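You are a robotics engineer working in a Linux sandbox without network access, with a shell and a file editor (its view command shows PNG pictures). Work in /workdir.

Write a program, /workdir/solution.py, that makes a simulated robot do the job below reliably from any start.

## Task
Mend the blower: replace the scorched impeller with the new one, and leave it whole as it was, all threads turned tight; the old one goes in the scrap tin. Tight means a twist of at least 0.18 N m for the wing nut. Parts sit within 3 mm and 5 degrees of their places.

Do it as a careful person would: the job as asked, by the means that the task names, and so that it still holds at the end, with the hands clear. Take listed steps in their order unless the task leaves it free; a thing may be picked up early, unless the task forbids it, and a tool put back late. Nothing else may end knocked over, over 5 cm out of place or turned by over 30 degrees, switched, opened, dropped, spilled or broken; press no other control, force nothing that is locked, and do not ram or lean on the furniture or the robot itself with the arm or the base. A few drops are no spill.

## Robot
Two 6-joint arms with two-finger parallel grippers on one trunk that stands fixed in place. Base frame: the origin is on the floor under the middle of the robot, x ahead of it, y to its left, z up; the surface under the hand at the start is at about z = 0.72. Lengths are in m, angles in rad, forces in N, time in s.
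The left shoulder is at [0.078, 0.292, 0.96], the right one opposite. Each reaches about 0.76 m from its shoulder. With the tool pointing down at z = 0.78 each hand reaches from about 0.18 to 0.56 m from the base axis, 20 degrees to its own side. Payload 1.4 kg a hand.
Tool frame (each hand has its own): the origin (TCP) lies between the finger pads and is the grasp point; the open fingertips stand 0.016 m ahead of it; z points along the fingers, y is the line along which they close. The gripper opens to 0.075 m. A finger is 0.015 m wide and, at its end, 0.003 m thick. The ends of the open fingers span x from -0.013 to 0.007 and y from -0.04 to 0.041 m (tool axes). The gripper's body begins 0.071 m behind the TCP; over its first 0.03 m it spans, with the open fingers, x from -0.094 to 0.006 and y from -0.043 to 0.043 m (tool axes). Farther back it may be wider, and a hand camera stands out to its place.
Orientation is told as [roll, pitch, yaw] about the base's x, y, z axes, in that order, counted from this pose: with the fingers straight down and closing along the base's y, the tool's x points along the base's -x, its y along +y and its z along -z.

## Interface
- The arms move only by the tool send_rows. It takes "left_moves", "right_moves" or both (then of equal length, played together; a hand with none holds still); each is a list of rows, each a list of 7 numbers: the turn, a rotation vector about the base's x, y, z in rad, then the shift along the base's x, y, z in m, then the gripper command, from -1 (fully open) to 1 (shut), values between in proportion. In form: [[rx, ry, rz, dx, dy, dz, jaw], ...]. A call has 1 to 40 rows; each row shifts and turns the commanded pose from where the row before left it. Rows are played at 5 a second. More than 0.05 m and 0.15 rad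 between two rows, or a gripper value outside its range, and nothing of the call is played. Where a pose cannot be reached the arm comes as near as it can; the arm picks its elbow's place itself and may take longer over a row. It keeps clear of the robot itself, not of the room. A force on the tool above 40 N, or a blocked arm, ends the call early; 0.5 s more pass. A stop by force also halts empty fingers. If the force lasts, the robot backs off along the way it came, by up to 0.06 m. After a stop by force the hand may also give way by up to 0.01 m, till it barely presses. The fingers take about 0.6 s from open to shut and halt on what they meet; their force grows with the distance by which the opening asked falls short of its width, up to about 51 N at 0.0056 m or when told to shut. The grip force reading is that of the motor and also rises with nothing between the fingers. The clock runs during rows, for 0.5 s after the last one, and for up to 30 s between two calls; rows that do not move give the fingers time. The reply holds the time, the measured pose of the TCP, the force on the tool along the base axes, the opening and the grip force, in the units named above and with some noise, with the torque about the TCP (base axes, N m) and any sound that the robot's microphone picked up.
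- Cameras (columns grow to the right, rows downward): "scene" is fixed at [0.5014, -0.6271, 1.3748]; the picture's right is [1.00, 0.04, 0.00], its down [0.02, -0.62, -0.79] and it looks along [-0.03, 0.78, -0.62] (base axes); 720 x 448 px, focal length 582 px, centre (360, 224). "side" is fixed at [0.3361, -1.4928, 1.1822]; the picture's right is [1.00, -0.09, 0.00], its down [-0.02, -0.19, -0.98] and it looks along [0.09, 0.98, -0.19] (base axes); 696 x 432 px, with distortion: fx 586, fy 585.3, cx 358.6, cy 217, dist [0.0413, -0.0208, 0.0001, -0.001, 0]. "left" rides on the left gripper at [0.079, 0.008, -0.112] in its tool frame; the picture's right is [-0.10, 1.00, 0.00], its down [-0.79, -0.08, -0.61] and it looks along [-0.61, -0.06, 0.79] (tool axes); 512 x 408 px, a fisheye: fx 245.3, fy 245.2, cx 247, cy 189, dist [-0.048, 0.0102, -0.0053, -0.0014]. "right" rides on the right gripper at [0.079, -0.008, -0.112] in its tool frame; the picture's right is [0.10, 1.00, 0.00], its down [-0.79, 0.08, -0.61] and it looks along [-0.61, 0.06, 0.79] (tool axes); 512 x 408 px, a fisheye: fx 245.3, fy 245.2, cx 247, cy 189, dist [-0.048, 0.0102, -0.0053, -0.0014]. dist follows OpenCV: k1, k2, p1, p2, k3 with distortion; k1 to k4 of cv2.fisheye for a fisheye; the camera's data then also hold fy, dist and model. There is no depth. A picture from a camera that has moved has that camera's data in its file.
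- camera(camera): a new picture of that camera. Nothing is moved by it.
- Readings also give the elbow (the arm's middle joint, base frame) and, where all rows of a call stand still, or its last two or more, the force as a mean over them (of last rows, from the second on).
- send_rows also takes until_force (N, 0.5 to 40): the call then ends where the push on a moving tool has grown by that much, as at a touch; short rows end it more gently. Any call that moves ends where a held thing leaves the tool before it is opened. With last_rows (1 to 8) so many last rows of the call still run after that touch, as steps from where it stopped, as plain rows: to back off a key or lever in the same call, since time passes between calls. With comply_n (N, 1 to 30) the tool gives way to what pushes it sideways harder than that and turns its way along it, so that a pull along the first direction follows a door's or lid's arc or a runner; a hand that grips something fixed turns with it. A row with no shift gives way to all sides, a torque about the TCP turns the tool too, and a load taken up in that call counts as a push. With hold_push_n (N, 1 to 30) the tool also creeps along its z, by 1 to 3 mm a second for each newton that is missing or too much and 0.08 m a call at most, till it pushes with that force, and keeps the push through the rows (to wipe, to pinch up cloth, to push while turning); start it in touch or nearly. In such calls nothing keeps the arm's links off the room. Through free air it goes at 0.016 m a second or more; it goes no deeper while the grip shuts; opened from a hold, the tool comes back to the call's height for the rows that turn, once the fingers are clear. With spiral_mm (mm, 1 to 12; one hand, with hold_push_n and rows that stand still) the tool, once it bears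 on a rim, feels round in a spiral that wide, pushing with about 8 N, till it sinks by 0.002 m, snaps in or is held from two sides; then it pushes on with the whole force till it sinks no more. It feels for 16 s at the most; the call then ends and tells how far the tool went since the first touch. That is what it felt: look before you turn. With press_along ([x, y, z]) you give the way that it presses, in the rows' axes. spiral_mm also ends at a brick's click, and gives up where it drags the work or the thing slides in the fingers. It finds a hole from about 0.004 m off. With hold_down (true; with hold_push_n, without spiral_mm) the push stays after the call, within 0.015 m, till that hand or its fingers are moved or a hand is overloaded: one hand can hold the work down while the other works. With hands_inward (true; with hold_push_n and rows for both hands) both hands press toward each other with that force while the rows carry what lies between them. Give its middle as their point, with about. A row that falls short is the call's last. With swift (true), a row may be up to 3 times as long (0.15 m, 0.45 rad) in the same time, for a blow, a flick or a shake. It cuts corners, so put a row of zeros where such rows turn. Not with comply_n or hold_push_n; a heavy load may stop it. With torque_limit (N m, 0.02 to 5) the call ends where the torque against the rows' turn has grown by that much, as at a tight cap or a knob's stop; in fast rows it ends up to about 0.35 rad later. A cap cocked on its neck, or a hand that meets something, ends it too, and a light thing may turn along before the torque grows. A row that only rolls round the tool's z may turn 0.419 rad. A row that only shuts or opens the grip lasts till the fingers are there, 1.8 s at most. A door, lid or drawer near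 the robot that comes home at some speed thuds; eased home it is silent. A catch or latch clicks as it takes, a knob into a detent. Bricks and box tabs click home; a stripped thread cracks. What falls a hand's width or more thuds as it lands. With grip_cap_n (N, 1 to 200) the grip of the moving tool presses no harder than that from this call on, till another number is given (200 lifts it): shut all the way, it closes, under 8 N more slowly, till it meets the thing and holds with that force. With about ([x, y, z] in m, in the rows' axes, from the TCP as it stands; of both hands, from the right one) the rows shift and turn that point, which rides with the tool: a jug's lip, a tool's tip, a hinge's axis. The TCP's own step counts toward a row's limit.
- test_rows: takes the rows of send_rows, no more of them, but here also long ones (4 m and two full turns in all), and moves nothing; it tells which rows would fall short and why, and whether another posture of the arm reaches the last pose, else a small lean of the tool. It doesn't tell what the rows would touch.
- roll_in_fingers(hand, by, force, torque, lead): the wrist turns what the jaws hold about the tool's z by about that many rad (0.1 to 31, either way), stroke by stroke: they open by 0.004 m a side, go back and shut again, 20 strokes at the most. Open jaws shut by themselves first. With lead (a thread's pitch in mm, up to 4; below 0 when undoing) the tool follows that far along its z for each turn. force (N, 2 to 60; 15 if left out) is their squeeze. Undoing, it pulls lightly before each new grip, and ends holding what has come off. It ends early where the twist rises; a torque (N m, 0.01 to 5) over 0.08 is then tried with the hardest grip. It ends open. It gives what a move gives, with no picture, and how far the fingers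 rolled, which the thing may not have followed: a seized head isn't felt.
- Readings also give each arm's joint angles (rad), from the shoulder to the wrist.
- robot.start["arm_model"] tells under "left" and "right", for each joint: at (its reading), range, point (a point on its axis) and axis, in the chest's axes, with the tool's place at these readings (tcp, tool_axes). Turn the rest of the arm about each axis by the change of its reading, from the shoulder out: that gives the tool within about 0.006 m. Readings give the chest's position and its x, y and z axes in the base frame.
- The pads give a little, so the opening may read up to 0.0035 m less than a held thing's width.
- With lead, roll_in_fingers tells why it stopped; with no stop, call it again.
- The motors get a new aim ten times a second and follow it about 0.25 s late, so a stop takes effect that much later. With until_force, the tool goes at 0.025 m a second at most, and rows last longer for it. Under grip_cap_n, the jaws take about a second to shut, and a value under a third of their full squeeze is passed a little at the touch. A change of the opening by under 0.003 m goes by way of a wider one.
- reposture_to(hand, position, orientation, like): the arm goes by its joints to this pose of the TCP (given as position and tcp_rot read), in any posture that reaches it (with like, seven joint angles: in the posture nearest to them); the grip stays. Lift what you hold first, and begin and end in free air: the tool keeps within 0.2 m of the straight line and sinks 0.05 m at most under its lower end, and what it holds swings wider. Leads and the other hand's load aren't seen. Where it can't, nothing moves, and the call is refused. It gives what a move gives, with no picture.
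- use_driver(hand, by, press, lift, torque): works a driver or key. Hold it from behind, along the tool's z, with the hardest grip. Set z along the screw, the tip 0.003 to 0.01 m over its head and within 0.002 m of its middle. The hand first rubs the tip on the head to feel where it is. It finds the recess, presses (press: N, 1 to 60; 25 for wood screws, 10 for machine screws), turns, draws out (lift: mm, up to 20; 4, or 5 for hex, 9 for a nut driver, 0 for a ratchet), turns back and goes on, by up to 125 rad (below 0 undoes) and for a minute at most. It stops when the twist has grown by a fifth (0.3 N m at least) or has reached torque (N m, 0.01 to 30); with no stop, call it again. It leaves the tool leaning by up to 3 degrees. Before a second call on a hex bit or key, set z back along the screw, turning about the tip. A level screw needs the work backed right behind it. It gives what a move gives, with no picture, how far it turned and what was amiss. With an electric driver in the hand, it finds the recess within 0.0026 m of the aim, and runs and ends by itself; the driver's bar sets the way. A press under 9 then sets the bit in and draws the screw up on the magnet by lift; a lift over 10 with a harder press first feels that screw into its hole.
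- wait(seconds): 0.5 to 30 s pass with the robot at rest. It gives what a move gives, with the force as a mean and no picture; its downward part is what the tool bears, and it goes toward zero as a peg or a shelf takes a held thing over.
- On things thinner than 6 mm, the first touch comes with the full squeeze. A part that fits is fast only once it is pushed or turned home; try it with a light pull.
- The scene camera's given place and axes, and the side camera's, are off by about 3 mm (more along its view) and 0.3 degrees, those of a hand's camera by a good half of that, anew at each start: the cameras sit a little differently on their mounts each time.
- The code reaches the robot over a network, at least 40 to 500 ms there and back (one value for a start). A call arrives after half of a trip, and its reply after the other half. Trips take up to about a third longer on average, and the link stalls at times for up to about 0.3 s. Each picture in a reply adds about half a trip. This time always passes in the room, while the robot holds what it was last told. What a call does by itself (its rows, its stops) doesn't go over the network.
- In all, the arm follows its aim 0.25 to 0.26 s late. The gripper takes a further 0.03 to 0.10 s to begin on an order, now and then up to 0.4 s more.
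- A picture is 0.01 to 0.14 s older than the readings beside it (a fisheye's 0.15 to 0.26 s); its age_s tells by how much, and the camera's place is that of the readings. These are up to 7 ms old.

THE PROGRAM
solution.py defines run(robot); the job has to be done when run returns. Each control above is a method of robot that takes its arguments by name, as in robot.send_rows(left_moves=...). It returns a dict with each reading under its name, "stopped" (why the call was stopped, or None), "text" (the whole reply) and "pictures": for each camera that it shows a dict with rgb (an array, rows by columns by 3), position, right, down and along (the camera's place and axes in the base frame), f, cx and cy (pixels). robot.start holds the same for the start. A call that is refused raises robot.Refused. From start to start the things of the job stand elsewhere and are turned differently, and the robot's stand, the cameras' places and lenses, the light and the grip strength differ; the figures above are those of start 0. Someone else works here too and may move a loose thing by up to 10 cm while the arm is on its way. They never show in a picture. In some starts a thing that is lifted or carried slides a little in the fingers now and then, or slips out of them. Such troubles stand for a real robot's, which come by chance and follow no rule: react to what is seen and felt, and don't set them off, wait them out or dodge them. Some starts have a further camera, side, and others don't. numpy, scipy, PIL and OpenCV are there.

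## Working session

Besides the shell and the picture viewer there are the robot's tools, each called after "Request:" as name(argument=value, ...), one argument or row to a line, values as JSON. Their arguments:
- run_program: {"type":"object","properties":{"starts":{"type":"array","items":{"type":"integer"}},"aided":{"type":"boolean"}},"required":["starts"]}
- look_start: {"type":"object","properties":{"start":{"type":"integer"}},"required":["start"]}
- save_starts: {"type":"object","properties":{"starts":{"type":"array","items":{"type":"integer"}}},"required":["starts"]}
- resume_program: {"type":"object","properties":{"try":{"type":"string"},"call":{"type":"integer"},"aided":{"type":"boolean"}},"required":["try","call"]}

Start 0 reads:
time_s: 0.0
left_position: [0.279, 0.1826, 1.0232]
left_tcp_rot: [-0.003, 0.0, -0.003]
left_contact_force: [0.5, -0.3, -0.3]
left_moment: [-0.02, 0.0, 0.03]
left_width: 0.0749
left_grip_force: 0.2
left_joint angles: [0.419, 0.07, 0.0, 1.581, 1.487, 1.569, 0.415]
left_elbow: [0.0933, 0.2833, 1.2234]
right_position: [0.3144, -0.1122, 0.9562]
right_tcp_rot: [-0.003, -0.005, 0.004]
right_contact_force: [-0.4, 0.1, 0.1]
right_moment: [0.0, 0.0, 0.02]
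right_width: 0.0749
right_grip_force: 0.0
right_joint angles: [0.565, 0.309, 0.0, 1.56, 1.271, 1.576, 0.56]
right_elbow: [0.1454, -0.2443, 1.2101]
chest position: [-0.0002, 0.0001, 0.96]
chest axes: [[1.0, -0.0002, 0.0], [0.0002, 1.0, 0.0], [0.0, 0.0, 1.0]]
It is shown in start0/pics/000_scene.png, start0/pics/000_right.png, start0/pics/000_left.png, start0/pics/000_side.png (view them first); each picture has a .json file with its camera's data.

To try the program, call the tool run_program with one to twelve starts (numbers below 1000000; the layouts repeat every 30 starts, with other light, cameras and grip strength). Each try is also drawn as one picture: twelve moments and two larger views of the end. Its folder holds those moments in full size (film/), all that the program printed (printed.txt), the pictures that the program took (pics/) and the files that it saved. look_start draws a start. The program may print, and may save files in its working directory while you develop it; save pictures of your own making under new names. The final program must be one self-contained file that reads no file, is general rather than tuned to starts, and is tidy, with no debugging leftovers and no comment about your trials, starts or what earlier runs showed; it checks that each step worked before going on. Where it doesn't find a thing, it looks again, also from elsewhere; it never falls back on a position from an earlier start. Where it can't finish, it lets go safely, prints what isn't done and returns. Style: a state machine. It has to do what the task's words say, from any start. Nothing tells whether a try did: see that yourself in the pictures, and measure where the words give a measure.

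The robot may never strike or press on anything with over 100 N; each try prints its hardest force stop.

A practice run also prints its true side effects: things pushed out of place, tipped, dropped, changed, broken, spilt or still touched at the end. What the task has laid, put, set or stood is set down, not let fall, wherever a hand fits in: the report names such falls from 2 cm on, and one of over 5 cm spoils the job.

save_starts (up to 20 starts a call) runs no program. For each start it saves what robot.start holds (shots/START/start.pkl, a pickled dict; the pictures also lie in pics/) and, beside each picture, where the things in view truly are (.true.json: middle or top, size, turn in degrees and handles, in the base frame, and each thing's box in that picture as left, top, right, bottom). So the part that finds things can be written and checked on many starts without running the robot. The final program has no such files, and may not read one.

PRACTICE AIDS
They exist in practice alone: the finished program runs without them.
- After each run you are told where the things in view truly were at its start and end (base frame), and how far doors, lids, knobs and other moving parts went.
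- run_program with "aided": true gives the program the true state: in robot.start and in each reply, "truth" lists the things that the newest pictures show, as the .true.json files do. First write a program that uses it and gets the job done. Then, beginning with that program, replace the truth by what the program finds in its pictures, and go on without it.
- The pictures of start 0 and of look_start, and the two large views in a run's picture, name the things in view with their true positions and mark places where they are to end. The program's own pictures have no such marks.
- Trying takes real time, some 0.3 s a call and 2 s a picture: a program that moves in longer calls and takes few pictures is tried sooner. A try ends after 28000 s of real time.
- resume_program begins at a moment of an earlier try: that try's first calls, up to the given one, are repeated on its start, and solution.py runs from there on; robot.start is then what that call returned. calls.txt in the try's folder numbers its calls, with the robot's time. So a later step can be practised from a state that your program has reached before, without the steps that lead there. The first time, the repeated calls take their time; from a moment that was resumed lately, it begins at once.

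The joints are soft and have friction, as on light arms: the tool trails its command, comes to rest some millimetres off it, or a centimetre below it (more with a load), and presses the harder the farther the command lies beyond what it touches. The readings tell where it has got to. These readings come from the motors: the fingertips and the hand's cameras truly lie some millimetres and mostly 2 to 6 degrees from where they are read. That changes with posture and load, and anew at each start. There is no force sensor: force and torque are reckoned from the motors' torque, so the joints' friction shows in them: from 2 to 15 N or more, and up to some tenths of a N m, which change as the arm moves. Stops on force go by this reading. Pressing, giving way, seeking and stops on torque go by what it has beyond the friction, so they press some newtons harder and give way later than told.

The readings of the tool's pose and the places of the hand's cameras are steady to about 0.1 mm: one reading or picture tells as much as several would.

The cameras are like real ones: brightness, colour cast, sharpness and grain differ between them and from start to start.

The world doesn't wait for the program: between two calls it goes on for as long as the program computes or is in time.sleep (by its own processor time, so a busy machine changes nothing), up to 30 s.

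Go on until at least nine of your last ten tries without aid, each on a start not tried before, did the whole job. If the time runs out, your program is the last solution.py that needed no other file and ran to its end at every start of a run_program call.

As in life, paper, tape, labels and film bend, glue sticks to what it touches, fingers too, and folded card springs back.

```bash
cd /workdir; ls -laR . | head -60; nproc; free -g; python3 -V; pip list 2>/dev/null | head -60
```

```text
.:
total 16
drwxr-xr-x  4 agent agent 4096 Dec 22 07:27 .
drwxr-xr-x 22 root  root  4096 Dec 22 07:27 ..
drwxr-xr-x  2 agent agent 4096 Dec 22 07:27 pics
drwxr-xr-x  3 agent agent 4096 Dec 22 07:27 start0

./pics:
total 8
drwxr-xr-x 2 agent agent 4096 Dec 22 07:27 .
drwxr-xr-x 4 agent agent 4096 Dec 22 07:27 ..

./start0:
total 12
drwxr-xr-x 3 agent agent 4096 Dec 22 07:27 .
drwxr-xr-x 4 agent agent 4096 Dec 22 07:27 ..
drwxr-xr-x 2 agent agent 4096 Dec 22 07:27 pics

./start0/pics:
total 1420
drwxr-xr-x 2 agent agent   4096 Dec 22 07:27 .
drwxr-xr-x 3 agent agent   4096 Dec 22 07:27 ..
-rw-r--r-- 1 agent agent    273 Jan  1  1970 000_left.json
-rw-r--r-- 1 agent agent 277884 Jan  1  1970 000_left.png
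-rw-r--r-- 1 agent agent    273 Jan  1  1970 000_right.json
-rw-r--r-- 1 agent agent 276186 Jan  1  1970 000_right.png
-rw-r--r-- 1 agent agent    196 Jan  1  1970 000_scene.json
-rw-r--r-- 1 agent agent 492001 Jan  1  1970 000_scene.png
-rw-r--r-- 1 agent agent    275 Jan  1  1970 000_side.json
-rw-r--r-- 1 agent agent 373870 Jan  1  1970 000_side.png
2
               total        used        free      shared  buff/cache   available
Mem:               3           0           3           0           0           3
Swap:              0           0           0
Python 3.13.15
```

View /workdir/start0/pics/000_scene.png

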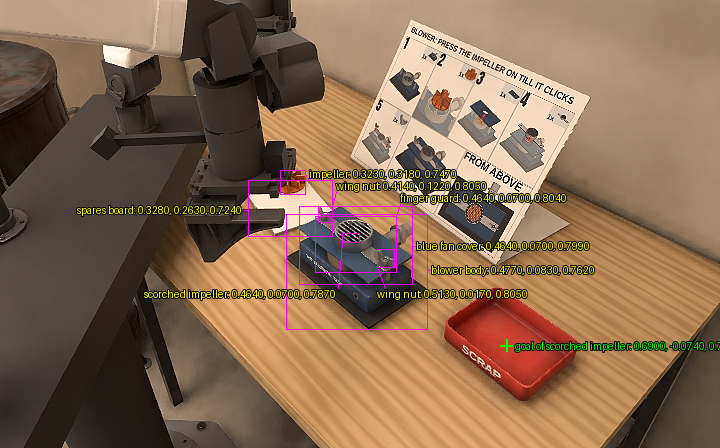

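View /workdir/start0/pics/000_right.png

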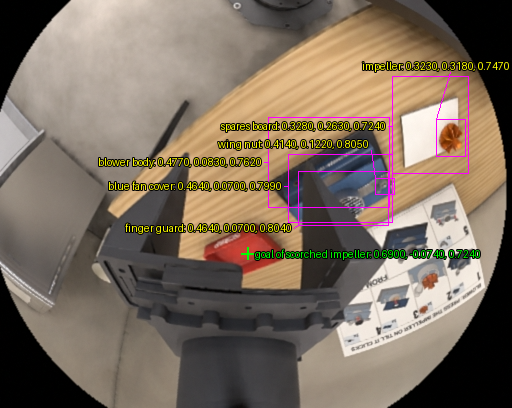

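View /workdir/start0/pics/000_left.png

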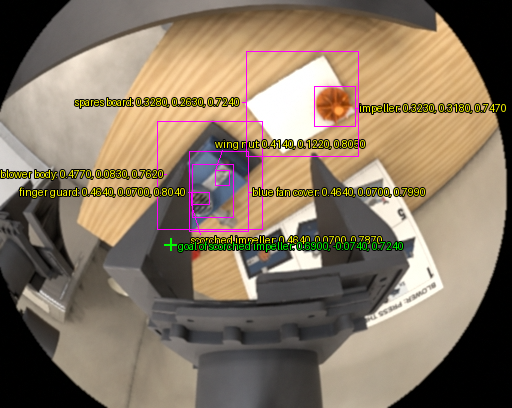

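View /workdir/start0/pics/000_side.png

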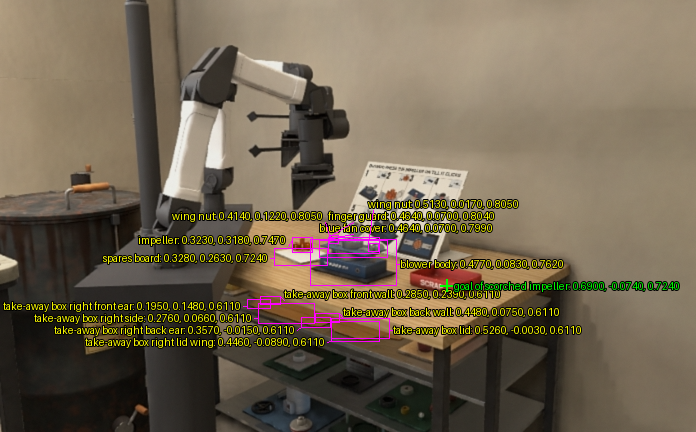

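Request:
save_starts(
  starts=[0,1,2,3,4,5,6,7,8,9,10,11,12,13,14,15,16,17,18,19],
)

```text
shots/0: start.pkl, pics/000_scene.true.json, pics/000_right.true.json, pics/000_left.true.json, pics/000_side.true.json
shots/1: start.pkl, pics/000_scene.true.json, pics/000_right.true.json, pics/000_left.true.json, pics/000_side.true.json
shots/2: start.pkl, pics/000_scene.true.json, pics/000_right.true.json, pics/000_left.true.json, pics/000_side.true.json
shots/3: start.pkl, pics/000_scene.true.json, pics/000_right.true.json, pics/000_left.true.json, pics/000_side.true.json
shots/4: start.pkl, pics/000_scene.true.json, pics/000_right.true.json, pics/000_left.true.json, pics/000_side.true.json
shots/5: start.pkl, pics/000_scene.true.json, pics/000_right.true.json, pics/000_left.true.json, pics/000_side.true.json
shots/6: start.pkl, pics/000_scene.true.json, pics/000_right.true.json, pics/000_left.true.json, pics/000_side.true.json
shots/7: start.pkl, pics/000_scene.true.json, pics/000_right.true.json, pics/000_left.true.json, pics/000_side.true.json
shots/8: start.pkl, pics/000_scene.true.json, pics/000_right.true.json, pics/000_left.true.json, pics/000_side.true.json
shots/9: start.pkl, pics/000_scene.true.json, pics/000_right.true.json, pics/000_left.true.json, pics/000_side.true.json
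shots/10: start.pkl, pics/000_scene.true.json, pics/000_right.true.json, pics/000_left.true.json, pics/000_side.true.json
shots/11: start.pkl, pics/000_scene.true.json, pics/000_right.true.json, pics/000_left.true.json, pics/000_side.true.json
shots/12: start.pkl, pics/000_scene.true.json, pics/000_right.true.json, pics/000_left.true.json, pics/000_side.true.json
shots/13: start.pkl, pics/000_scene.true.json, pics/000_right.true.json, pics/000_left.true.json, pics/000_side.true.json
shots/14: start.pkl, pics/000_scene.true.json, pics/000_right.true.json, pics/000_left.true.json, pics/000_side.true.json
shots/15: start.pkl, pics/000_scene.true.json, pics/000_right.true.json, pics/000_left.true.json, pics/000_side.true.json
shots/16: start.pkl, pics/000_scene.true.json, pics/000_right.true.json, pics/000_left.true.json, pics/000_side.true.json
shots/17: start.pkl, pics/000_scene.true.json, pics/000_right.true.json, pics/000_left.true.json, pics/000_side.true.json
shots/18: start.pkl, pics/000_scene.true.json, pics/000_right.true.json, pics/000_left.true.json, pics/000_side.true.json
shots/19: start.pkl, pics/000_scene.true.json, pics/000_right.true.json, pics/000_left.true.json, pics/000_side.true.json
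```

```bash
cd /workdir; cat start0/pics/*.json; python3 -c "
import numpy, scipy, cv2, PIL; print(numpy.__version__, scipy.__version__, cv2.__version__, PIL.__version__)"; python3 -c "import torch" ; python3 -c "import mujoco"; python3 -c "import matplotlib"; python3 -c "import sklearn"; which gcc g++ cc; df -h /workdir
```

```text
{"position": [0.2007, 0.1907, 1.1346], "right": [0.1, 0.995, -0.0024], "down": [0.7864, -0.0777, 0.6129], "along": [0.6097, -0.0632, -0.7901], "f": 245.3, "cx": 247.0, "cy": 189.0, "fy": 245.2, "dist": [-0.048, 0.0102, -0.0053, -0.0014], "model": "fisheye", "age_s": 0.169}{"position": [0.2347, -0.1201, 1.0681], "right": [-0.1026, 0.9947, -0.004], "down": [0.7836, 0.0833, 0.6156], "along": [0.6127, 0.06, -0.788], "f": 245.3, "cx": 247.0, "cy": 189.0, "fy": 245.2, "dist": [-0.048, 0.0102, -0.0053, -0.0014], "model": "fisheye", "age_s": 0.173}{"position": [0.5014, -0.6271, 1.3748], "right": [0.9993, 0.0384, 0.0], "down": [0.0238, -0.619, -0.785], "along": [-0.0301, 0.7845, -0.6194], "f": 581.5, "cx": 360.0, "cy": 224.0, "age_s": 0.031}{"position": [0.3361, -1.4928, 1.1822], "right": [0.996, -0.0899, 0.0], "down": [-0.0171, -0.1892, -0.9818], "along": [0.0882, 0.9778, -0.1899], "f": 586.0, "cx": 358.6, "cy": 217.0, "fy": 585.3, "dist": [0.0413, -0.0208, 0.0001, -0.001, 0], "model": "radial", "age_s": 0.05}2.3.5 1.16.1 4.12.0 12.3.0
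Filesystem      Size  Used Avail Use% Mounted on
/dev/vda        252G  1.4G   80G   2% /Traceback (most recent call last):
  File "<string>", line 1, in <module>
    import torch
ModuleNotFoundError: No module named 'torch'
Traceback (most recent call last):
  File "<string>", line 1, in <module>
    import matplotlib
ModuleNotFoundError: No module named 'matplotlib'
Traceback (most recent call last):
  File "<string>", line 1, in <module>
    import sklearn
ModuleNotFoundError: No module named 'sklearn'
which: no gcc in (/usr/local/sbin:/usr/local/bin:/usr/sbin:/usr/bin:/sbin:/bin)
which: no g++ in (/usr/local/sbin:/usr/local/bin:/usr/sbin:/usr/bin:/sbin:/bin)
which: no cc in (/usr/local/sbin:/usr/local/bin:/usr/sbin:/usr/bin:/sbin:/bin)
```

Request:
save_starts(
  starts=[20,21,22,23,24,25,26,27,28,29],
)

```text
shots/20: start.pkl, pics/000_scene.true.json, pics/000_right.true.json, pics/000_left.true.json, pics/000_side.true.json
shots/21: start.pkl, pics/000_scene.true.json, pics/000_right.true.json, pics/000_left.true.json, pics/000_side.true.json
shots/22: start.pkl, pics/000_scene.true.json, pics/000_right.true.json, pics/000_left.true.json, pics/000_side.true.json
shots/23: start.pkl, pics/000_scene.true.json, pics/000_right.true.json, pics/000_left.true.json, pics/000_side.true.json
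shots/24: start.pkl, pics/000_scene.true.json, pics/000_right.true.json, pics/000_left.true.json, pics/000_side.true.json
shots/25: start.pkl, pics/000_scene.true.json, pics/000_right.true.json, pics/000_left.true.json, pics/000_side.true.json
shots/26: start.pkl, pics/000_scene.true.json, pics/000_right.true.json, pics/000_left.true.json, pics/000_side.true.json
shots/27: start.pkl, pics/000_scene.true.json, pics/000_right.true.json, pics/000_left.true.json, pics/000_side.true.json
shots/28: start.pkl, pics/000_scene.true.json, pics/000_right.true.json, pics/000_left.true.json, pics/000_side.true.json
shots/29: start.pkl, pics/000_scene.true.json, pics/000_right.true.json, pics/000_left.true.json, pics/000_side.true.json
```

```bash
cd /workdir; ls shots/0 shots/0/pics; cat shots/0/pics/000_scene.true.json; echo; python3 -c "
import pickle
s=pickle.load(open('shots/0/start.pkl','rb'))
for k,v in s.items():
    if k=='pictures':
        for c,p in v.items(): print(c,{a:(b if a!='rgb' else b.shape) for a,b in p.items()})
    else: print(k,v)
"
```

```text
shots/0:
pics
start.pkl

shots/0/pics:
000_left.json
000_left.png
000_left.true.json
000_right.json
000_right.png
000_right.true.json
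000_scene.json
000_scene.png
000_scene.true.json
000_side.json
000_side.png
000_side.true.json
{"time_s": 0.0, "things": [{"name": "blower body", "centre": [0.477, 0.083, 0.762], "size": [0.21, 0.162, 0.084], "yaw": -47.0, "tilt": 0, "foot_top_z": [0.72, 0.804], "box": [286, 214, 427, 329]}, {"name": "blue fan cover", "centre": [0.464, 0.07, 0.799], "size": [0.17, 0.088, 0.018], "yaw": -47.0, "tilt": 0, "foot_top_z": [0.79, 0.808], "box": [299, 206, 412, 284]}, {"name": "finger guard", "centre": [0.464, 0.07, 0.804], "size": [0.168, 0.058, 0.021], "yaw": -47.0, "tilt": 0, "foot_top_z": [0.794, 0.815], "box": [315, 216, 396, 272]}, {"name": "impeller", "centre": [0.323, 0.318, 0.747], "size": [0.064, 0.064, 0.039], "yaw": -131.0, "tilt": 0, "foot_top_z": [0.728, 0.767], "box": [280, 170, 305, 194]}, {"name": "wing nut", "centre": [0.414, 0.122, 0.805], "size": [0.034, 0.014, 0.018], "yaw": -47.0, "tilt": 0, "foot_top_z": [0.796, 0.814], "box": [318, 206, 332, 222]}, {"name": "wing nut", "centre": [0.513, 0.017, 0.805], "size": [0.034, 0.014, 0.018], "yaw": -47.0, "tilt": 0, "foot_top_z": [0.796, 0.814], "box": [377, 249, 394, 267]}, {"name": "scorched impeller", "centre": [0.464, 0.07, 0.787], "size": [0.064, 0.064, 0.039], "yaw": -47.0, "tilt": 0, "foot_top_z": [0.767, 0.806], "box": [342, 233, 359, 242]}, {"name": "scrap tin", "top": [0.69, -0.074, 0.724], "size": [0.144, 0.114], "yaw": -48.0}, {"name": "spares board", "centre": [0.328, 0.263, 0.724], "size": [0.16, 0.12, 0.008], "yaw": -59.0, "tilt": 0, "foot_top_z": [0.72, 0.728], "box": [248, 180, 332, 236]}, {"name": "take-away box right back ear", "centre": [0.357, -0.015, 0.611], "handles": [[0.376, -0.028, 0.611]], "moves": "turns", "axis": [-0.71, -0.71, 0.0], "pivot": [0.336, 0.005, 0.611], "now": 0.0, "shut_open":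 [90.0, 0.0]}, {"name": "take-away box right lid wing", "centre": [0.446, -0.089, 0.611], "handles": [[0.443, -0.109, 0.611]], "moves": "turns", "axis": [-0.71, 0.71, 0.0], "pivot": [0.458, -0.072, 0.611], "now": 0.0, "shut_open": [90.0, 0.0]}, {"name": "take-away box right side", "centre": [0.276, 0.066, 0.611], "moves": "turns", "axis": [-0.71, 0.71, 0.0], "pivot": [0.295, 0.085, 0.611], "now": 0.0, "shut_open": [90.0, 0.0]}, {"name": "take-away box back wall", "centre": [0.448, 0.075, 0.611], "moves": "turns", "axis": [-0.71, -0.71, 0.0], "pivot": [0.43, 0.094, 0.611], "now": -0.0, "shut_open": [90.0, 0.0]}, {"name": "take-away box front wall", "centre": [0.285, 0.239, 0.611], "moves": "turns", "axis": [0.71, 0.71, 0.0], "pivot": [0.304, 0.22, 0.611], "now": -0.0, "shut_open": [90.0, 0.0]}, {"name": "take-away box lid", "centre": [0.526, -0.003, 0.611], "moves": "turns", "axis": [-0.71, -0.71, 0.0], "pivot": [0.467, 0.056, 0.611], "now": 0.0, "shut_open": [90.0, 0.0]}, {"name": "take-away box right front ear", "centre": [0.195, 0.148, 0.611], "handles": [[0.182, 0.167, 0.611]], "moves": "turns", "axis": [0.71, 0.71, 0.0], "pivot": [0.215, 0.126, 0.611], "now": -0.0, "shut_open": [90.0, 0.0]}]}
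stopped None
text time_s: 0.0
left_position: [0.279, 0.1826, 1.0232]
left_tcp_rot: [-0.003, 0.0, -0.003]
left_contact_force: [0.5, -0.3, -0.3]
left_moment: [-0.02, 0.0, 0.03]
left_width: 0.0749
left_grip_force: 0.2
left_joint angles: [0.419, 0.07, 0.0, 1.581, 1.487, 1.569, 0.415]
left_elbow: [0.0933, 0.2833, 1.2234]
right_position: [0.3144, -0.1122, 0.9562]
right_tcp_rot: [-0.003, -0.005, 0.004]
right_contact_force: [-0.4, 0.1, 0.1]
right_moment: [0.0, 0.0, 0.02]
right_width: 0.0749
right_grip_force: 0.0
right_joint angles: [0.565, 0.309, 0.0, 1.56, 1.271, 1.576, 0.56]
right_elbow: [0.1454, -0.2443, 1.2101]
chest position: [-0.0002, 0.0001, 0.96]
chest axes: [[1.0, -0.0002, 0.0], [0.0002, 1.0, 0.0], [0.0, 0.0, 1.0]]
time_s 0.0
left_position [0.279, 0.1826, 1.0232]
left_tcp_rot [-0.003, 0.0, -0.003]
left_contact_force [0.5, -0.3, -0.3]
left_moment [-0.02, 0.0, 0.03]
left_width 0.0749
left_grip_force 0.2
left_joint angles [0.419, 0.07, 0.0, 1.581, 1.487, 1.569, 0.415]
left_elbow [0.0933, 0.2833, 1.2234]
right_position [0.3144, -0.1122, 0.9562]
right_tcp_rot [-0.003, -0.005, 0.004]
right_contact_force [-0.4, 0.1, 0.1]
right_moment [0.0, 0.0, 0.02]
right_width 0.0749
right_grip_force 0.0
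right_joint angles [0.565, 0.309, 0.0, 1.56, 1.271, 1.576, 0.56]
right_elbow [0.1454, -0.2443, 1.2101]
chest position [-0.0002, 0.0001, 0.96]
chest axes [[1.0, -0.0002, 0.0], [0.0002, 1.0, 0.0], [0.0, 0.0, 1.0]]
scene {'position': array([ 0.5014, -0.6271,  1.3748]), 'right': array([0.9993, 0.0384, 0.    ]), 'down': array([ 0.0238, -0.619 , -0.785 ]), 'along': array([-0.0301,  0.7845, -0.6194]), 'f': 581.5, 'cx': 360.0, 'cy': 224.0, 'age_s': 0.031, 'rgb': (448, 720, 3)}
right {'position': array([ 0.2347, -0.1201,  1.0681]), 'right': array([-0.1026,  0.9947, -0.004 ]), 'down': array([0.7836, 0.0833, 0.6156]), 'along': array([ 0.6127,  0.06  , -0.788 ]), 'f': 245.3, 'cx': 247.0, 'cy': 189.0, 'fy': 245.2, 'dist': array([-0.048 ,  0.0102, -0.0053, -0.0014]), 'model': 'fisheye', 'age_s': 0.173, 'rgb': (408, 512, 3)}
left {'position': array([0.2007, 0.1907, 1.1346]), 'right': array([ 0.1   ,  0.995 , -0.0024]), 'down': array([ 0.7864, -0.0777,  0.6129]), 'along': array([ 0.6097, -0.0632, -0.7901]), 'f': 245.3, 'cx': 247.0, 'cy': 189.0, 'fy': 245.2, 'dist': array([-0.048 ,  0.0102, -0.0053, -0.0014]), 'model': 'fisheye', 'age_s': 0.169, 'rgb': (408, 512, 3)}
side {'position': array([ 0.3361, -1.4928,  1.1822]), 'right': array([ 0.996 , -0.0899,  0.    ]), 'down': array([-0.0171, -0.1892, -0.9818]), 'along': array([ 0.0882,  0.9778, -0.1899]), 'f': 586.0, 'cx': 358.6, 'cy': 217.0, 'fy': 585.3, 'dist': array([ 0.0413, -0.0208,  0.0001, -0.001 ,  0.    ]), 'model': 'radial', 'age_s': 0.05, 'rgb': (432, 696, 3)}
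arm_model {'left': {'at': [0.41923, 0.06999, 0.0, 1.58197, 1.48789, 1.56835, 0.41574], 'range': [[-2.58309, 3.01942], [-1.53589, 2.05949], [0.0, 0.0], [0.03491, 3.05433], [-1.53589, 1.53589], [0.03491, 3.10669], [-2.05949, 2.05949]], 'point': [[0.06, 0.3, -0.0409], [0.0783, 0.2918, 0.0], [0.0783, 0.2918, 0.0], [0.0951, 0.2843, 0.2634], [0.3226, 0.1829, 0.3033], [0.3588, 0.1668, 0.2294], [0.3228, 0.1828, 0.194]], 'axis': [[0.0, 0.0, -1.0], [0.4071, 0.9134, 0.0], [0.0, 0.0, 0.0], [0.4071, 0.9134, 0.0], [0.4071, 0.9134, 0.0], [0.9134, -0.4071, 0.0017], [-0.0006, 0.003, 1.0]], 'slides': [False, False, False, False, False, False, False], 'tcp': [0.2788, 0.1826, 0.063], 'tool_axes': [[-1.0, 0.0036, -0.0006], [0.0036, 1.0, -0.003], [0.0006, -0.003, -1.0]]}, 'right': {'at': [0.56496, 0.30945, 0.0, 1.55998, 1.27025, 1.5769, 0.56077], 'range': [[-2.58309, 3.01942], [-1.53589, 2.05949], [0.0, 0.0], [0.03491, 3.05433], [-1.53589, 1.53589], [0.03491, 3.10669], [-2.05949, 2.05949]], 'point': [[0.06, -0.3, -0.0409], [0.0769, -0.2893, 0.0], [0.0769, -0.2893, 0.0], [0.1448, -0.2462, 0.2515], [0.3575, -0.1114, 0.2368], [0.391, -0.0902, 0.1628], [0.3578, -0.1115, 0.1275]], 'axis': [[0.0, 0.0, 1.0], [-0.5353, 0.8446, 0.0], [0.0, 0.0, 0.0], [-0.5353, 0.8446, 0.0], [-0.5353, 0.8446, 0.0], [-0.8446, -0.5353, -0.002], [0.0049, -0.004, -1.0]], 'slides': [False, False, False, False, False, False, False], 'tcp': [0.3144, -0.1122, -0.0037], 'tool_axes': [[-1.0, -0.0041, -0.0049], [-0.0041, 1.0, -0.0041], [0.0049, -0.004, -1.0]]}}
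```

```bash
cd /workdir; python3 -c "
import pickle,json,glob,cv2,numpy as np
for i in range(30):
    s=pickle.load(open(f'shots/{i}/start.pkl','rb'))
    th={}
    for f in glob.glob(f'shots/{i}/pics/*.true.json'):
        for t in json.load(open(f))['things']:
            if 'take-away' in t['name']: continue
            th[(t['name'],tuple(t.get('centre',t.get('top',[]))))]=t
    print(i,list(s['pictures']),np.round(s['pictures']['scene']['position'],2), s['chest position'])
    for k,t in sorted(th.items()):
        if t['name'] in ('blue fan cover',): pass
        print('    ',t['name'],k[1],t.get('size'),t.get('yaw'),t.get('foot_top_z'))
" > /tmp/all.txt; head -80 /tmp/all.txt; cut -c1-30 /tmp/all.txt | grep '^    ' | sed 's/(.*//' | sort | uniq -c | sort -rn | head -40
python3 -c "
import cv2
im=cv2.imread('/workdir/shots/0/pics/000_scene.png')
cv2.imwrite('/tmp/a.png',cv2.resize(im[10:340,240:610],None,fx=3.5,fy=3.5,interpolation=cv2.INTER_CUBIC))"
```

```text
0 ['scene', 'right', 'left', 'side'] [ 0.5  -0.63  1.37] [-0.0002, 0.0001, 0.96]
     blower body (0.477, 0.083, 0.762) [0.21, 0.162, 0.084] -47.0 [0.72, 0.804]
     blue fan cover (0.464, 0.07, 0.799) [0.17, 0.088, 0.018] -47.0 [0.79, 0.808]
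     finger guard (0.464, 0.07, 0.804) [0.168, 0.058, 0.021] -47.0 [0.794, 0.815]
     impeller (0.323, 0.318, 0.747) [0.064, 0.064, 0.039] -131.0 [0.728, 0.767]
     scorched impeller (0.464, 0.07, 0.787) [0.064, 0.064, 0.039] -47.0 [0.767, 0.806]
     scrap tin (0.69, -0.074, 0.724) [0.144, 0.114] -48.0 None
     spares board (0.328, 0.263, 0.724) [0.16, 0.12, 0.008] -59.0 [0.72, 0.728]
     wing nut (0.414, 0.122, 0.805) [0.034, 0.014, 0.018] -47.0 [0.796, 0.814]
     wing nut (0.513, 0.017, 0.805) [0.034, 0.014, 0.018] -47.0 [0.796, 0.814]
1 ['scene', 'right', 'left', 'side'] [ 0.66 -0.4   1.56] [-0.0, 0.0, 0.9602]
     blower body (0.434, 0.047, 0.762) [0.21, 0.162, 0.084] -58.0 [0.72, 0.804]
     blue fan cover (0.418, 0.037, 0.799) [0.17, 0.088, 0.018] -58.0 [0.79, 0.808]
     finger guard (0.418, 0.037, 0.804) [0.168, 0.058, 0.021] -58.0 [0.794, 0.815]
     impeller (0.325, 0.247, 0.747) [0.064, 0.064, 0.039] -93.0 [0.728, 0.767]
     leaflet (0.665, 0.299, 0.853) [0.42, 0.193, 0.265] -43.0 [0.72, 0.985]
     scorched impeller (0.418, 0.037, 0.787) [0.064, 0.064, 0.039] -58.0 [0.767, 0.806]
     scrap tin (0.696, -0.02, 0.724) [0.144, 0.114] -41.0 None
     spares board (0.305, 0.285, 0.724) [0.16, 0.12, 0.008] -31.0 [0.72, 0.728]
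     wing nut (0.379, 0.098, 0.805) [0.034, 0.014, 0.018] -58.0 [0.796, 0.814]
     wing nut (0.456, -0.024, 0.805) [0.034, 0.014, 0.018] -58.0 [0.796, 0.814]
2 ['scene', 'right', 'left', 'side'] [ 0.6  -0.54  1.41] [-0.0001, -0.0001, 0.9599]
     blower body (0.376, 0.108, 0.762) [0.21, 0.162, 0.084] -51.0 [0.72, 0.804]
     blue fan cover (0.361, 0.096, 0.799) [0.17, 0.088, 0.018] -51.0 [0.79, 0.808]
     finger guard (0.361, 0.096, 0.804) [0.168, 0.058, 0.021] -51.0 [0.794, 0.815]
     impeller (0.299, 0.378, 0.747) [0.064, 0.064, 0.039] -97.0 [0.728, 0.767]
     leaflet (0.646, 0.305, 0.853) [0.42, 0.193, 0.265] -46.0 [0.72, 0.985]
     scorched impeller (0.361, 0.096, 0.787) [0.064, 0.064, 0.039] -51.0 [0.767, 0.806]
     scrap tin (0.624, 0.031, 0.724) [0.144, 0.114] -49.0 None
     scrap tin (0.624, 0.031, 0.737) [0.15, 0.12, 0.035] -49.0 [0.72, 0.755]
     spares board (0.241, 0.349, 0.724) [0.16, 0.12, 0.008] -40.0 [0.72, 0.728]
     wing nut (0.316, 0.152, 0.805) [0.034, 0.014, 0.018] -51.0 [0.796, 0.814]
     wing nut (0.406, 0.04, 0.805) [0.034, 0.014, 0.018] -51.0 [0.796, 0.814]
3 ['scene', 'right', 'left', 'side'] [ 0.75 -0.53  1.39] [-0.0, -0.0001, 0.96]
     blower body (0.482, 0.189, 0.762) [0.21, 0.162, 0.084] -14.0 [0.72, 0.804]
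     blue fan cover (0.478, 0.171, 0.799) [0.17, 0.088, 0.018] -14.0 [0.79, 0.808]
     finger guard (0.478, 0.171, 0.804) [0.168, 0.058, 0.021] -14.0 [0.794, 0.815]
     impeller (0.35, 0.483, 0.747) [0.064, 0.064, 0.039] 0.0 [0.728, 0.767]
     leaflet (0.648, 0.454, 0.853) [0.42, 0.193, 0.265] -48.0 [0.72, 0.985]
     scorched impeller (0.478, 0.171, 0.787) [0.064, 0.064, 0.039] -14.0 [0.767, 0.806]
     scrap tin (0.74, 0.047, 0.724) [0.144, 0.114] -34.0 None
     spares board (0.338, 0.405, 0.724) [0.16, 0.12, 0.008] -62.0 [0.72, 0.728]
     wing nut (0.408, 0.188, 0.805) [0.034, 0.014, 0.018] -14.0 [0.796, 0.814]
     wing nut (0.548, 0.154, 0.805) [0.034, 0.014, 0.018] -14.0 [0.796, 0.814]
4 ['scene', 'right', 'left', 'side'] [ 0.49 -0.38  1.53] [-0.0, 0.0, 0.96]
     blower body (0.483, 0.179, 0.762) [0.21, 0.162, 0.084] -24.0 [0.72, 0.804]
     blue fan cover (0.475, 0.162, 0.799) [0.17, 0.088, 0.018] -24.0 [0.79, 0.808]
     finger guard (0.475, 0.162, 0.804) [0.168, 0.058, 0.021] -24.0 [0.794, 0.815]
     impeller (0.329, 0.31, 0.747) [0.064, 0.064, 0.039] -142.0 [0.718, 0.776]
     scorched impeller (0.475, 0.162, 0.787) [0.064, 0.064, 0.039] -24.0 [0.767, 0.806]
     scrap tin (0.725, 0.078, 0.724) [0.144, 0.114] -50.0 None
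     spares board (0.346, 0.376, 0.724) [0.16, 0.12, 0.008] -30.0 [0.72, 0.728]
     wing nut (0.409, 0.192, 0.805) [0.034, 0.014, 0.018] -24.0 [0.796, 0.814]
     wing nut (0.541, 0.133, 0.805) [0.034, 0.014, 0.018] -24.0 [0.796, 0.814]
5 ['scene', 'right', 'left', 'side'] [ 0.58 -0.37  1.59] [0.0, -0.0002, 0.9599]
     blower body (0.502, 0.207, 0.762) [0.21, 0.162, 0.084] -19.0 [0.72, 0.804]
     blue fan cover (0.496, 0.189, 0.799) [0.17, 0.088, 0.018] -19.0 [0.79, 0.808]
     finger guard (0.496, 0.189, 0.804) [0.168, 0.058, 0.021] -19.0 [0.794, 0.815]
     impeller (0.323, 0.476, 0.747) [0.064, 0.064, 0.039] -164.0 [0.728, 0.767]
     leaflet (0.641, 0.445, 0.853) [0.42, 0.193, 0.265] -35.0 [0.72, 0.985]
     scorched impeller (0.496, 0.189, 0.787) [0.064, 0.064, 0.039] -19.0 [0.767, 0.806]
     scrap tin (0.728, 0.041, 0.724) [0.144, 0.114] -46.0 None
     spares board (0.311, 0.43, 0.724) [0.16, 0.12, 0.008] -45.0 [0.72, 0.728]
     wing nut (0.427, 0.212, 0.805) [0.034, 0.014, 0.018] -19.0 [0.796, 0.814]
     wing nut (0.564, 0.166, 0.805) [0.034, 0.014, 0.018] -19.0 [0.796, 0.814]
6 ['scene', 'right', 'left', 'side'] [0.13 0.85 1.87] [0.0, -0.0001, 0.96]
     blower body (0.541, 0.115, 0.762) [0.21, 0.162, 0.084] -110.0 [0.72, 0.804]
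     blue fan cover (0.523, 0.122, 0.799) [0.17, 0.088, 0.018] -110.0 [0.79, 0.808]
     finger guard (0.523, 0.122, 0.804) [0.168, 0.058, 0.021] -110.0 [0.794, 0.815]
     impeller (0.621, 0.383, 0.747) [0.064, 0.064, 0.039] 91.0 [0.728, 0.767]
     scorched impeller (0.523, 0.122, 0.787) [0.064, 0.064, 0.039] -110.0 [0.767, 0.806]
     scrap tin (0.612, -0.165, 0.724) [0.144, 0.114] -106.0 None
     scrap tin (0.612, -0.165, 0.737) [0.15, 0.12, 0.035] -106.0 [0.72, 0.755]
     wing nut (0.499, 0.054, 0.805) [0.034, 0.014, 0.018] -110.0 [0.796, 0.814]
     wing nut (0.547, 0.189, 0.805) [0.034, 0.014, 0.018] -110.0 [0.796, 0.814]
7 ['scene', 'right', 'left', 'side'] [ 0.6  -0.66  1.32] [0.0001, -0.0, 0.96]
     blower body (0.393, 0.066, 0.762) [0.21, 0.162, 0.084] -22.0 [0.72, 0.804]
     blue fan cover (0.386, 0.048, 0.799) [0.17, 0.088, 0.018] -22.0 [0.79, 0.808]
     finger guard (0.386, 0.048, 0.804) [0.168, 0.058, 0.021] -22.0 [0.794, 0.815]
     impeller (0.363, 0.322, 0.745) [0.064, 0.064, 0.039] 41.0 [0.719, 0.772]
     60      wing nut 
     44      scrap tin 
     30      scorched impeller 
     30      impeller 
     30      finger guard 
     30      blue fan cover 
     30      blower body 
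     29      spares board 
     21      leaflet 
      2      serving board 
      1      sauce cup 
```

View /tmp/a.png

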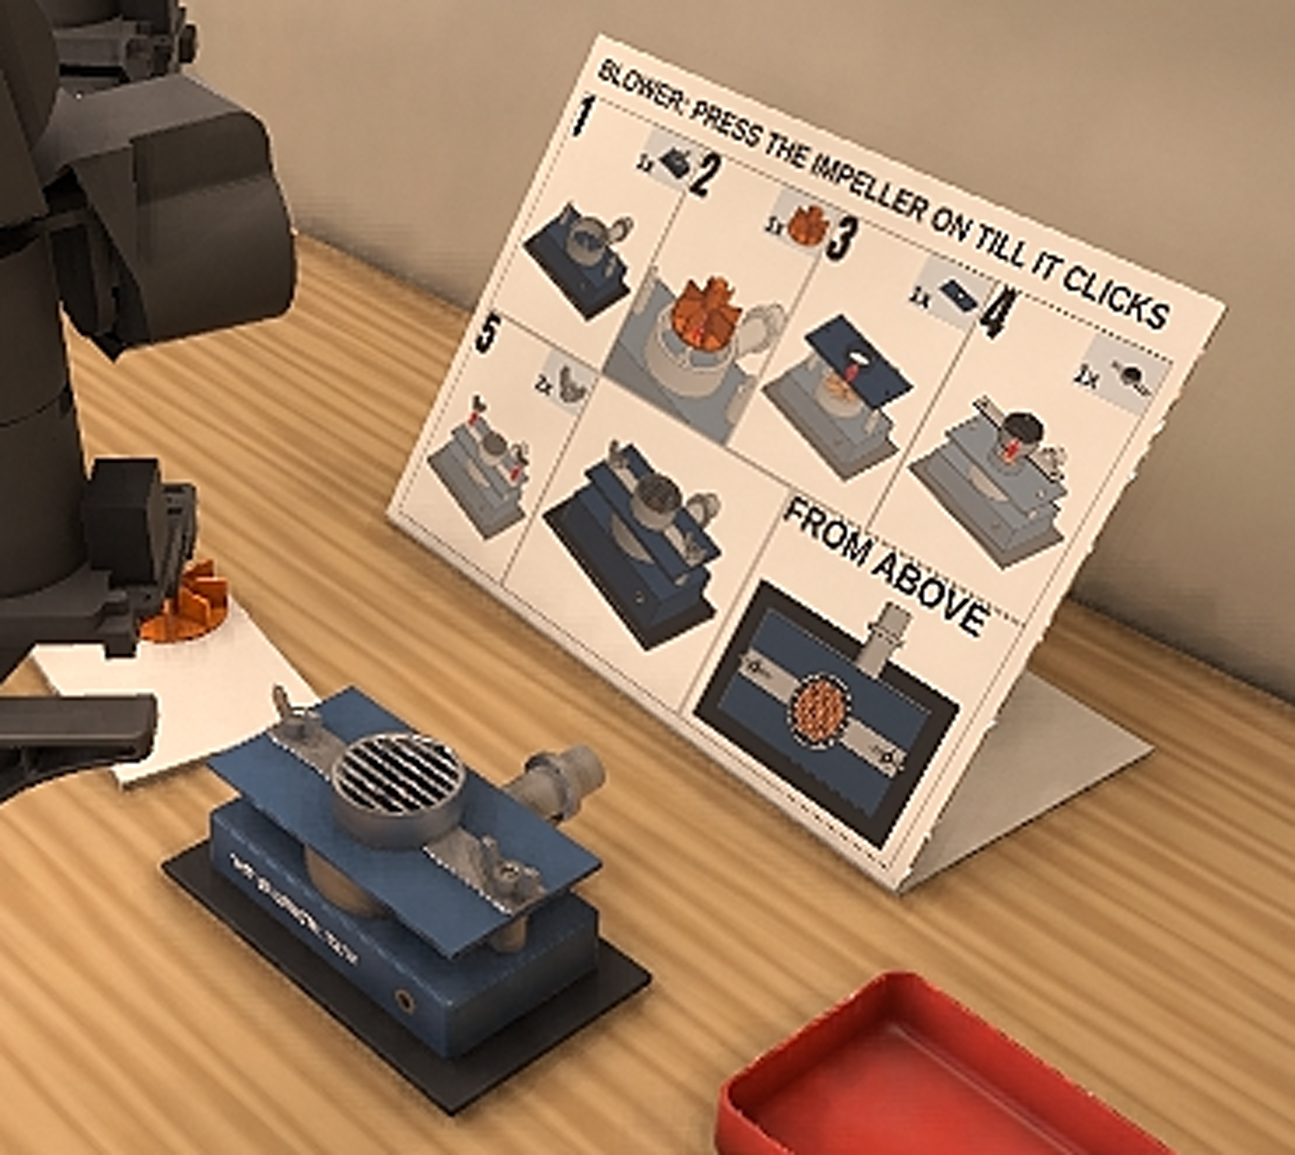

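```bash
cd /workdir; python3 -c "
import pickle,json,glob,cv2,numpy as np
for i in range(30):
    s=pickle.load(open(f'shots/{i}/start.pkl','rb'))
    th={}
    for f in glob.glob(f'shots/{i}/pics/*.true.json'):
        for t in json.load(open(f))['things']:
            th.setdefault(t['name'],t)
    g=lambda n:(th[n].get('centre',th[n].get('top')),th[n]['yaw']) if n in th else None
    print(i,len(s['pictures']),np.round(s['pictures']['scene']['position'],2),'cov',g('blue fan cover'),'imp',g('impeller'),th['impeller']['tilt'],'tin',g('scrap tin'),'brd',g('spares board'),'lf',g('leaflet'))
for k in range(3):
    ims=[cv2.resize(cv2.imread(f'shots/{i}/pics/000_scene.png'),(600,373),interpolation=cv2.INTER_AREA) for i in range(k*10,k*10+10)]
    for j,im in enumerate(ims): cv2.putText(im,str(k*10+j),(10,30),0,1,(0,255,0),2)
    ims+= [np.zeros_like(ims[0])]*2
    cv2.imwrite(f'/tmp/m{k}.png',np.vstack([np.hstack(ims[r*3:r*3+3]) for r in range(4)]))
"
```

```text
0 4 [ 0.5  -0.63  1.37] cov ([0.464, 0.07, 0.799], -47.0) imp ([0.323, 0.318, 0.747], -131.0) 0 tin ([0.69, -0.074, 0.724], -48.0) brd ([0.328, 0.263, 0.724], -59.0) lf None
1 4 [ 0.66 -0.4   1.56] cov ([0.418, 0.037, 0.799], -58.0) imp ([0.325, 0.247, 0.747], -93.0) 0 tin ([0.696, -0.02, 0.724], -41.0) brd ([0.305, 0.285, 0.724], -31.0) lf ([0.665, 0.299, 0.853], -43.0)
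2 4 [ 0.6  -0.54  1.41] cov ([0.361, 0.096, 0.799], -51.0) imp ([0.299, 0.378, 0.747], -97.0) 0 tin ([0.624, 0.031, 0.724], -49.0) brd ([0.241, 0.349, 0.724], -40.0) lf ([0.646, 0.305, 0.853], -46.0)
3 4 [ 0.75 -0.53  1.39] cov ([0.478, 0.171, 0.799], -14.0) imp ([0.35, 0.483, 0.747], 0.0) 0 tin ([0.74, 0.047, 0.724], -34.0) brd ([0.338, 0.405, 0.724], -62.0) lf ([0.648, 0.454, 0.853], -48.0)
4 4 [ 0.49 -0.38  1.53] cov ([0.475, 0.162, 0.799], -24.0) imp ([0.329, 0.31, 0.747], -142.0) 14 tin ([0.725, 0.078, 0.724], -50.0) brd ([0.346, 0.376, 0.724], -30.0) lf None
5 4 [ 0.58 -0.37  1.59] cov ([0.496, 0.189, 0.799], -19.0) imp ([0.323, 0.476, 0.747], -164.0) 0 tin ([0.728, 0.041, 0.724], -46.0) brd ([0.311, 0.43, 0.724], -45.0) lf ([0.641, 0.445, 0.853], -35.0)
6 4 [0.13 0.85 1.87] cov ([0.523, 0.122, 0.799], -110.0) imp ([0.621, 0.383, 0.747], 91.0) 0 tin ([0.612, -0.165, 0.724], -106.0) brd None lf None
7 4 [ 0.6  -0.66  1.32] cov ([0.386, 0.048, 0.799], -22.0) imp ([0.363, 0.322, 0.745], 41.0) 11 tin ([0.656, -0.026, 0.724], -54.0) brd ([0.259, 0.339, 0.724], -37.0) lf ([0.645, 0.328, 0.853], -35.0)
8 4 [ 0.82 -0.52  1.36] cov ([0.339, 0.057, 0.799], -52.0) imp ([0.27, 0.284, 0.747], 74.0) 0 tin ([0.657, -0.036, 0.724], -68.0) brd ([0.258, 0.308, 0.724], -62.0) lf ([0.602, 0.366, 0.853], -37.0)
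9 4 [ 0.56 -0.44  1.52] cov ([0.473, 0.152, 0.799], -22.0) imp ([0.319, 0.316, 0.747], 164.0) 0 tin ([0.703, -0.003, 0.724], -48.0) brd ([0.307, 0.356, 0.724], -57.0) lf None
10 4 [ 0.74 -0.99  1.53] cov ([0.38, 0.05, 0.799], -27.0) imp ([0.272, 0.206, 0.747], 158.0) 0 tin ([0.644, -0.029, 0.724], -9.0) brd ([0.265, 0.284, 0.724], -39.0) lf ([0.601, 0.372, 0.853], -53.0)
11 4 [ 0.26 -0.53  1.39] cov ([0.54, 0.101, 0.799], -113.0) imp ([0.596, 0.321, 0.747], -126.0) 0 tin ([0.607, -0.147, 0.724], -84.0) brd ([0.578, 0.369, 0.724], -120.0) lf None
12 4 [ 0.7  -0.55  1.5 ] cov ([0.374, 0.096, 0.799], -36.0) imp ([0.331, 0.302, 0.747], 119.0) 0 tin ([0.716, 0.037, 0.724], -28.0) brd ([0.313, 0.361, 0.724], -49.0) lf ([0.575, 0.453, 0.853], -45.0)
13 4 [ 0.5  -1.02  1.56] cov ([0.401, 0.019, 0.799], -31.0) imp ([0.326, 0.35, 0.745], 131.0) 11 tin ([0.684, -0.048, 0.724], -63.0) brd ([0.266, 0.296, 0.724], -21.0) lf ([0.681, 0.232, 0.853], -46.0)
14 4 [ 0.46 -0.84  2.22] cov ([0.427, 0.104, 0.799], -18.0) imp ([0.227, 0.393, 0.747], 0.0) 0 tin ([0.64, -0.023, 0.724], -66.0) brd ([0.247, 0.335, 0.724], -55.0) lf ([0.652, 0.288, 0.853], -51.0)
15 4 [ 0.66 -0.47  1.59] cov ([0.396, 0.052, 0.799], -18.0) imp ([0.327, 0.375, 0.744], 44.0) 9 tin ([0.696, -0.048, 0.724], -81.0) brd ([0.282, 0.291, 0.724], -60.0) lf None
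16 4 [ 0.57 -0.59  1.49] cov ([0.414, 0.024, 0.799], -41.0) imp ([0.354, 0.346, 0.745], 50.0) 10 tin ([0.666, -0.044, 0.724], -45.0) brd ([0.337, 0.265, 0.724], -33.0) lf ([0.692, 0.194, 0.853], -49.0)
17 4 [ 0.63 -0.59  1.44] cov ([0.391, 0.001, 0.799], -60.0) imp ([0.354, 0.285, 0.747], -55.0) 0 tin ([0.674, -0.05, 0.724], -49.0) brd ([0.311, 0.288, 0.724], -65.0) lf ([0.701, 0.244, 0.853], -49.0)
18 4 [ 0.71 -0.49  1.54] cov ([0.391, 0.011, 0.799], -41.0) imp ([0.334, 0.275, 0.747], 104.0) 0 tin ([0.704, -0.047, 0.724], -48.0) brd ([0.288, 0.288, 0.724], -25.0) lf ([0.6, 0.34, 0.853], -43.0)
19 4 [ 0.56 -0.47  1.53] cov ([0.482, 0.119, 0.799], -22.0) imp ([0.379, 0.343, 0.747], 40.0) 0 tin ([0.71, -0.023, 0.724], -54.0) brd ([0.343, 0.338, 0.724], -56.0) lf ([0.642, 0.342, 0.853], -52.0)
20 4 [ 0.59 -0.39  1.61] cov ([0.415, 0.099, 0.799], -48.0) imp ([0.308, 0.372, 0.747], 50.0) 0 tin ([0.668, -0.04, 0.724], -42.0) brd ([0.268, 0.331, 0.724], -52.0) lf None
21 4 [ 0.37 -0.77  1.38] cov ([0.389, 0.017, 0.799], -19.0) imp ([0.299, 0.218, 0.747], -64.0) 0 tin ([0.714, -0.021, 0.724], -17.0) brd ([0.297, 0.284, 0.724], -36.0) lf ([0.547, 0.375, 0.853], -53.0)
22 4 [ 0.69 -0.4   1.53] cov ([0.4, 0.133, 0.799], -34.0) imp ([0.265, 0.424, 0.747], -102.0) 0 tin ([0.678, 0.027, 0.724], -49.0) brd ([0.293, 0.357, 0.724], -35.0) lf ([0.632, 0.341, 0.853], -42.0)
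23 4 [ 0.6  -0.44  1.63] cov ([0.416, 0.09, 0.799], -78.0) imp ([0.326, 0.388, 0.739], -148.0) 0 tin ([0.687, -0.066, 0.724], -38.0) brd ([0.243, 0.279, 0.724], -59.0) lf ([0.631, 0.254, 0.853], -45.0)
24 4 [0.38 0.68 1.47] cov ([0.551, 0.125, 0.799], -95.0) imp ([0.416, 0.096, 0.739], -60.0) 0 tin ([0.628, -0.155, 0.724], -88.0) brd ([0.527, 0.389, 0.724], -110.0) lf None
25 4 [ 0.73 -0.57  1.5 ] cov ([0.407, 0.044, 0.799], -16.0) imp ([0.284, 0.214, 0.747], -40.0) 14 tin ([0.687, -0.019, 0.724], -65.0) brd ([0.307, 0.282, 0.724], -42.0) lf ([0.58, 0.384, 0.853], -45.0)
26 4 [ 0.65 -0.51  1.5 ] cov ([0.431, 0.077, 0.799], -72.0) imp ([0.318, 0.343, 0.747], -137.0) 0 tin ([0.705, -0.042, 0.724], -60.0) brd ([0.28, 0.319, 0.724], -80.0) lf ([0.624, 0.347, 0.853], -37.0)
27 4 [ 0.61 -0.55  1.49] cov ([0.443, 0.036, 0.799], 3.0) imp ([0.285, 0.269, 0.747], -145.0) 0 tin ([0.683, -0.055, 0.724], -37.0) brd ([0.234, 0.273, 0.724], -5.0) lf None
28 4 [ 0.66 -0.73  1.79] cov ([0.394, 0.099, 0.799], -57.0) imp ([0.333, 0.388, 0.739], -133.0) 0 tin ([0.647, -0.024, 0.724], -54.0) brd ([0.229, 0.311, 0.724], -8.0) lf ([0.621, 0.298, 0.853], -45.0)
29 4 [-0.64  0.26  1.53] cov ([0.4, 0.085, 0.799], -35.0) imp ([0.322, 0.418, 0.747], -19.0) 0 tin ([0.674, 0.034, 0.724], -60.0) brd ([0.279, 0.397, 0.724], -31.0) lf ([0.681, 0.325, 0.853], -46.0)
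```

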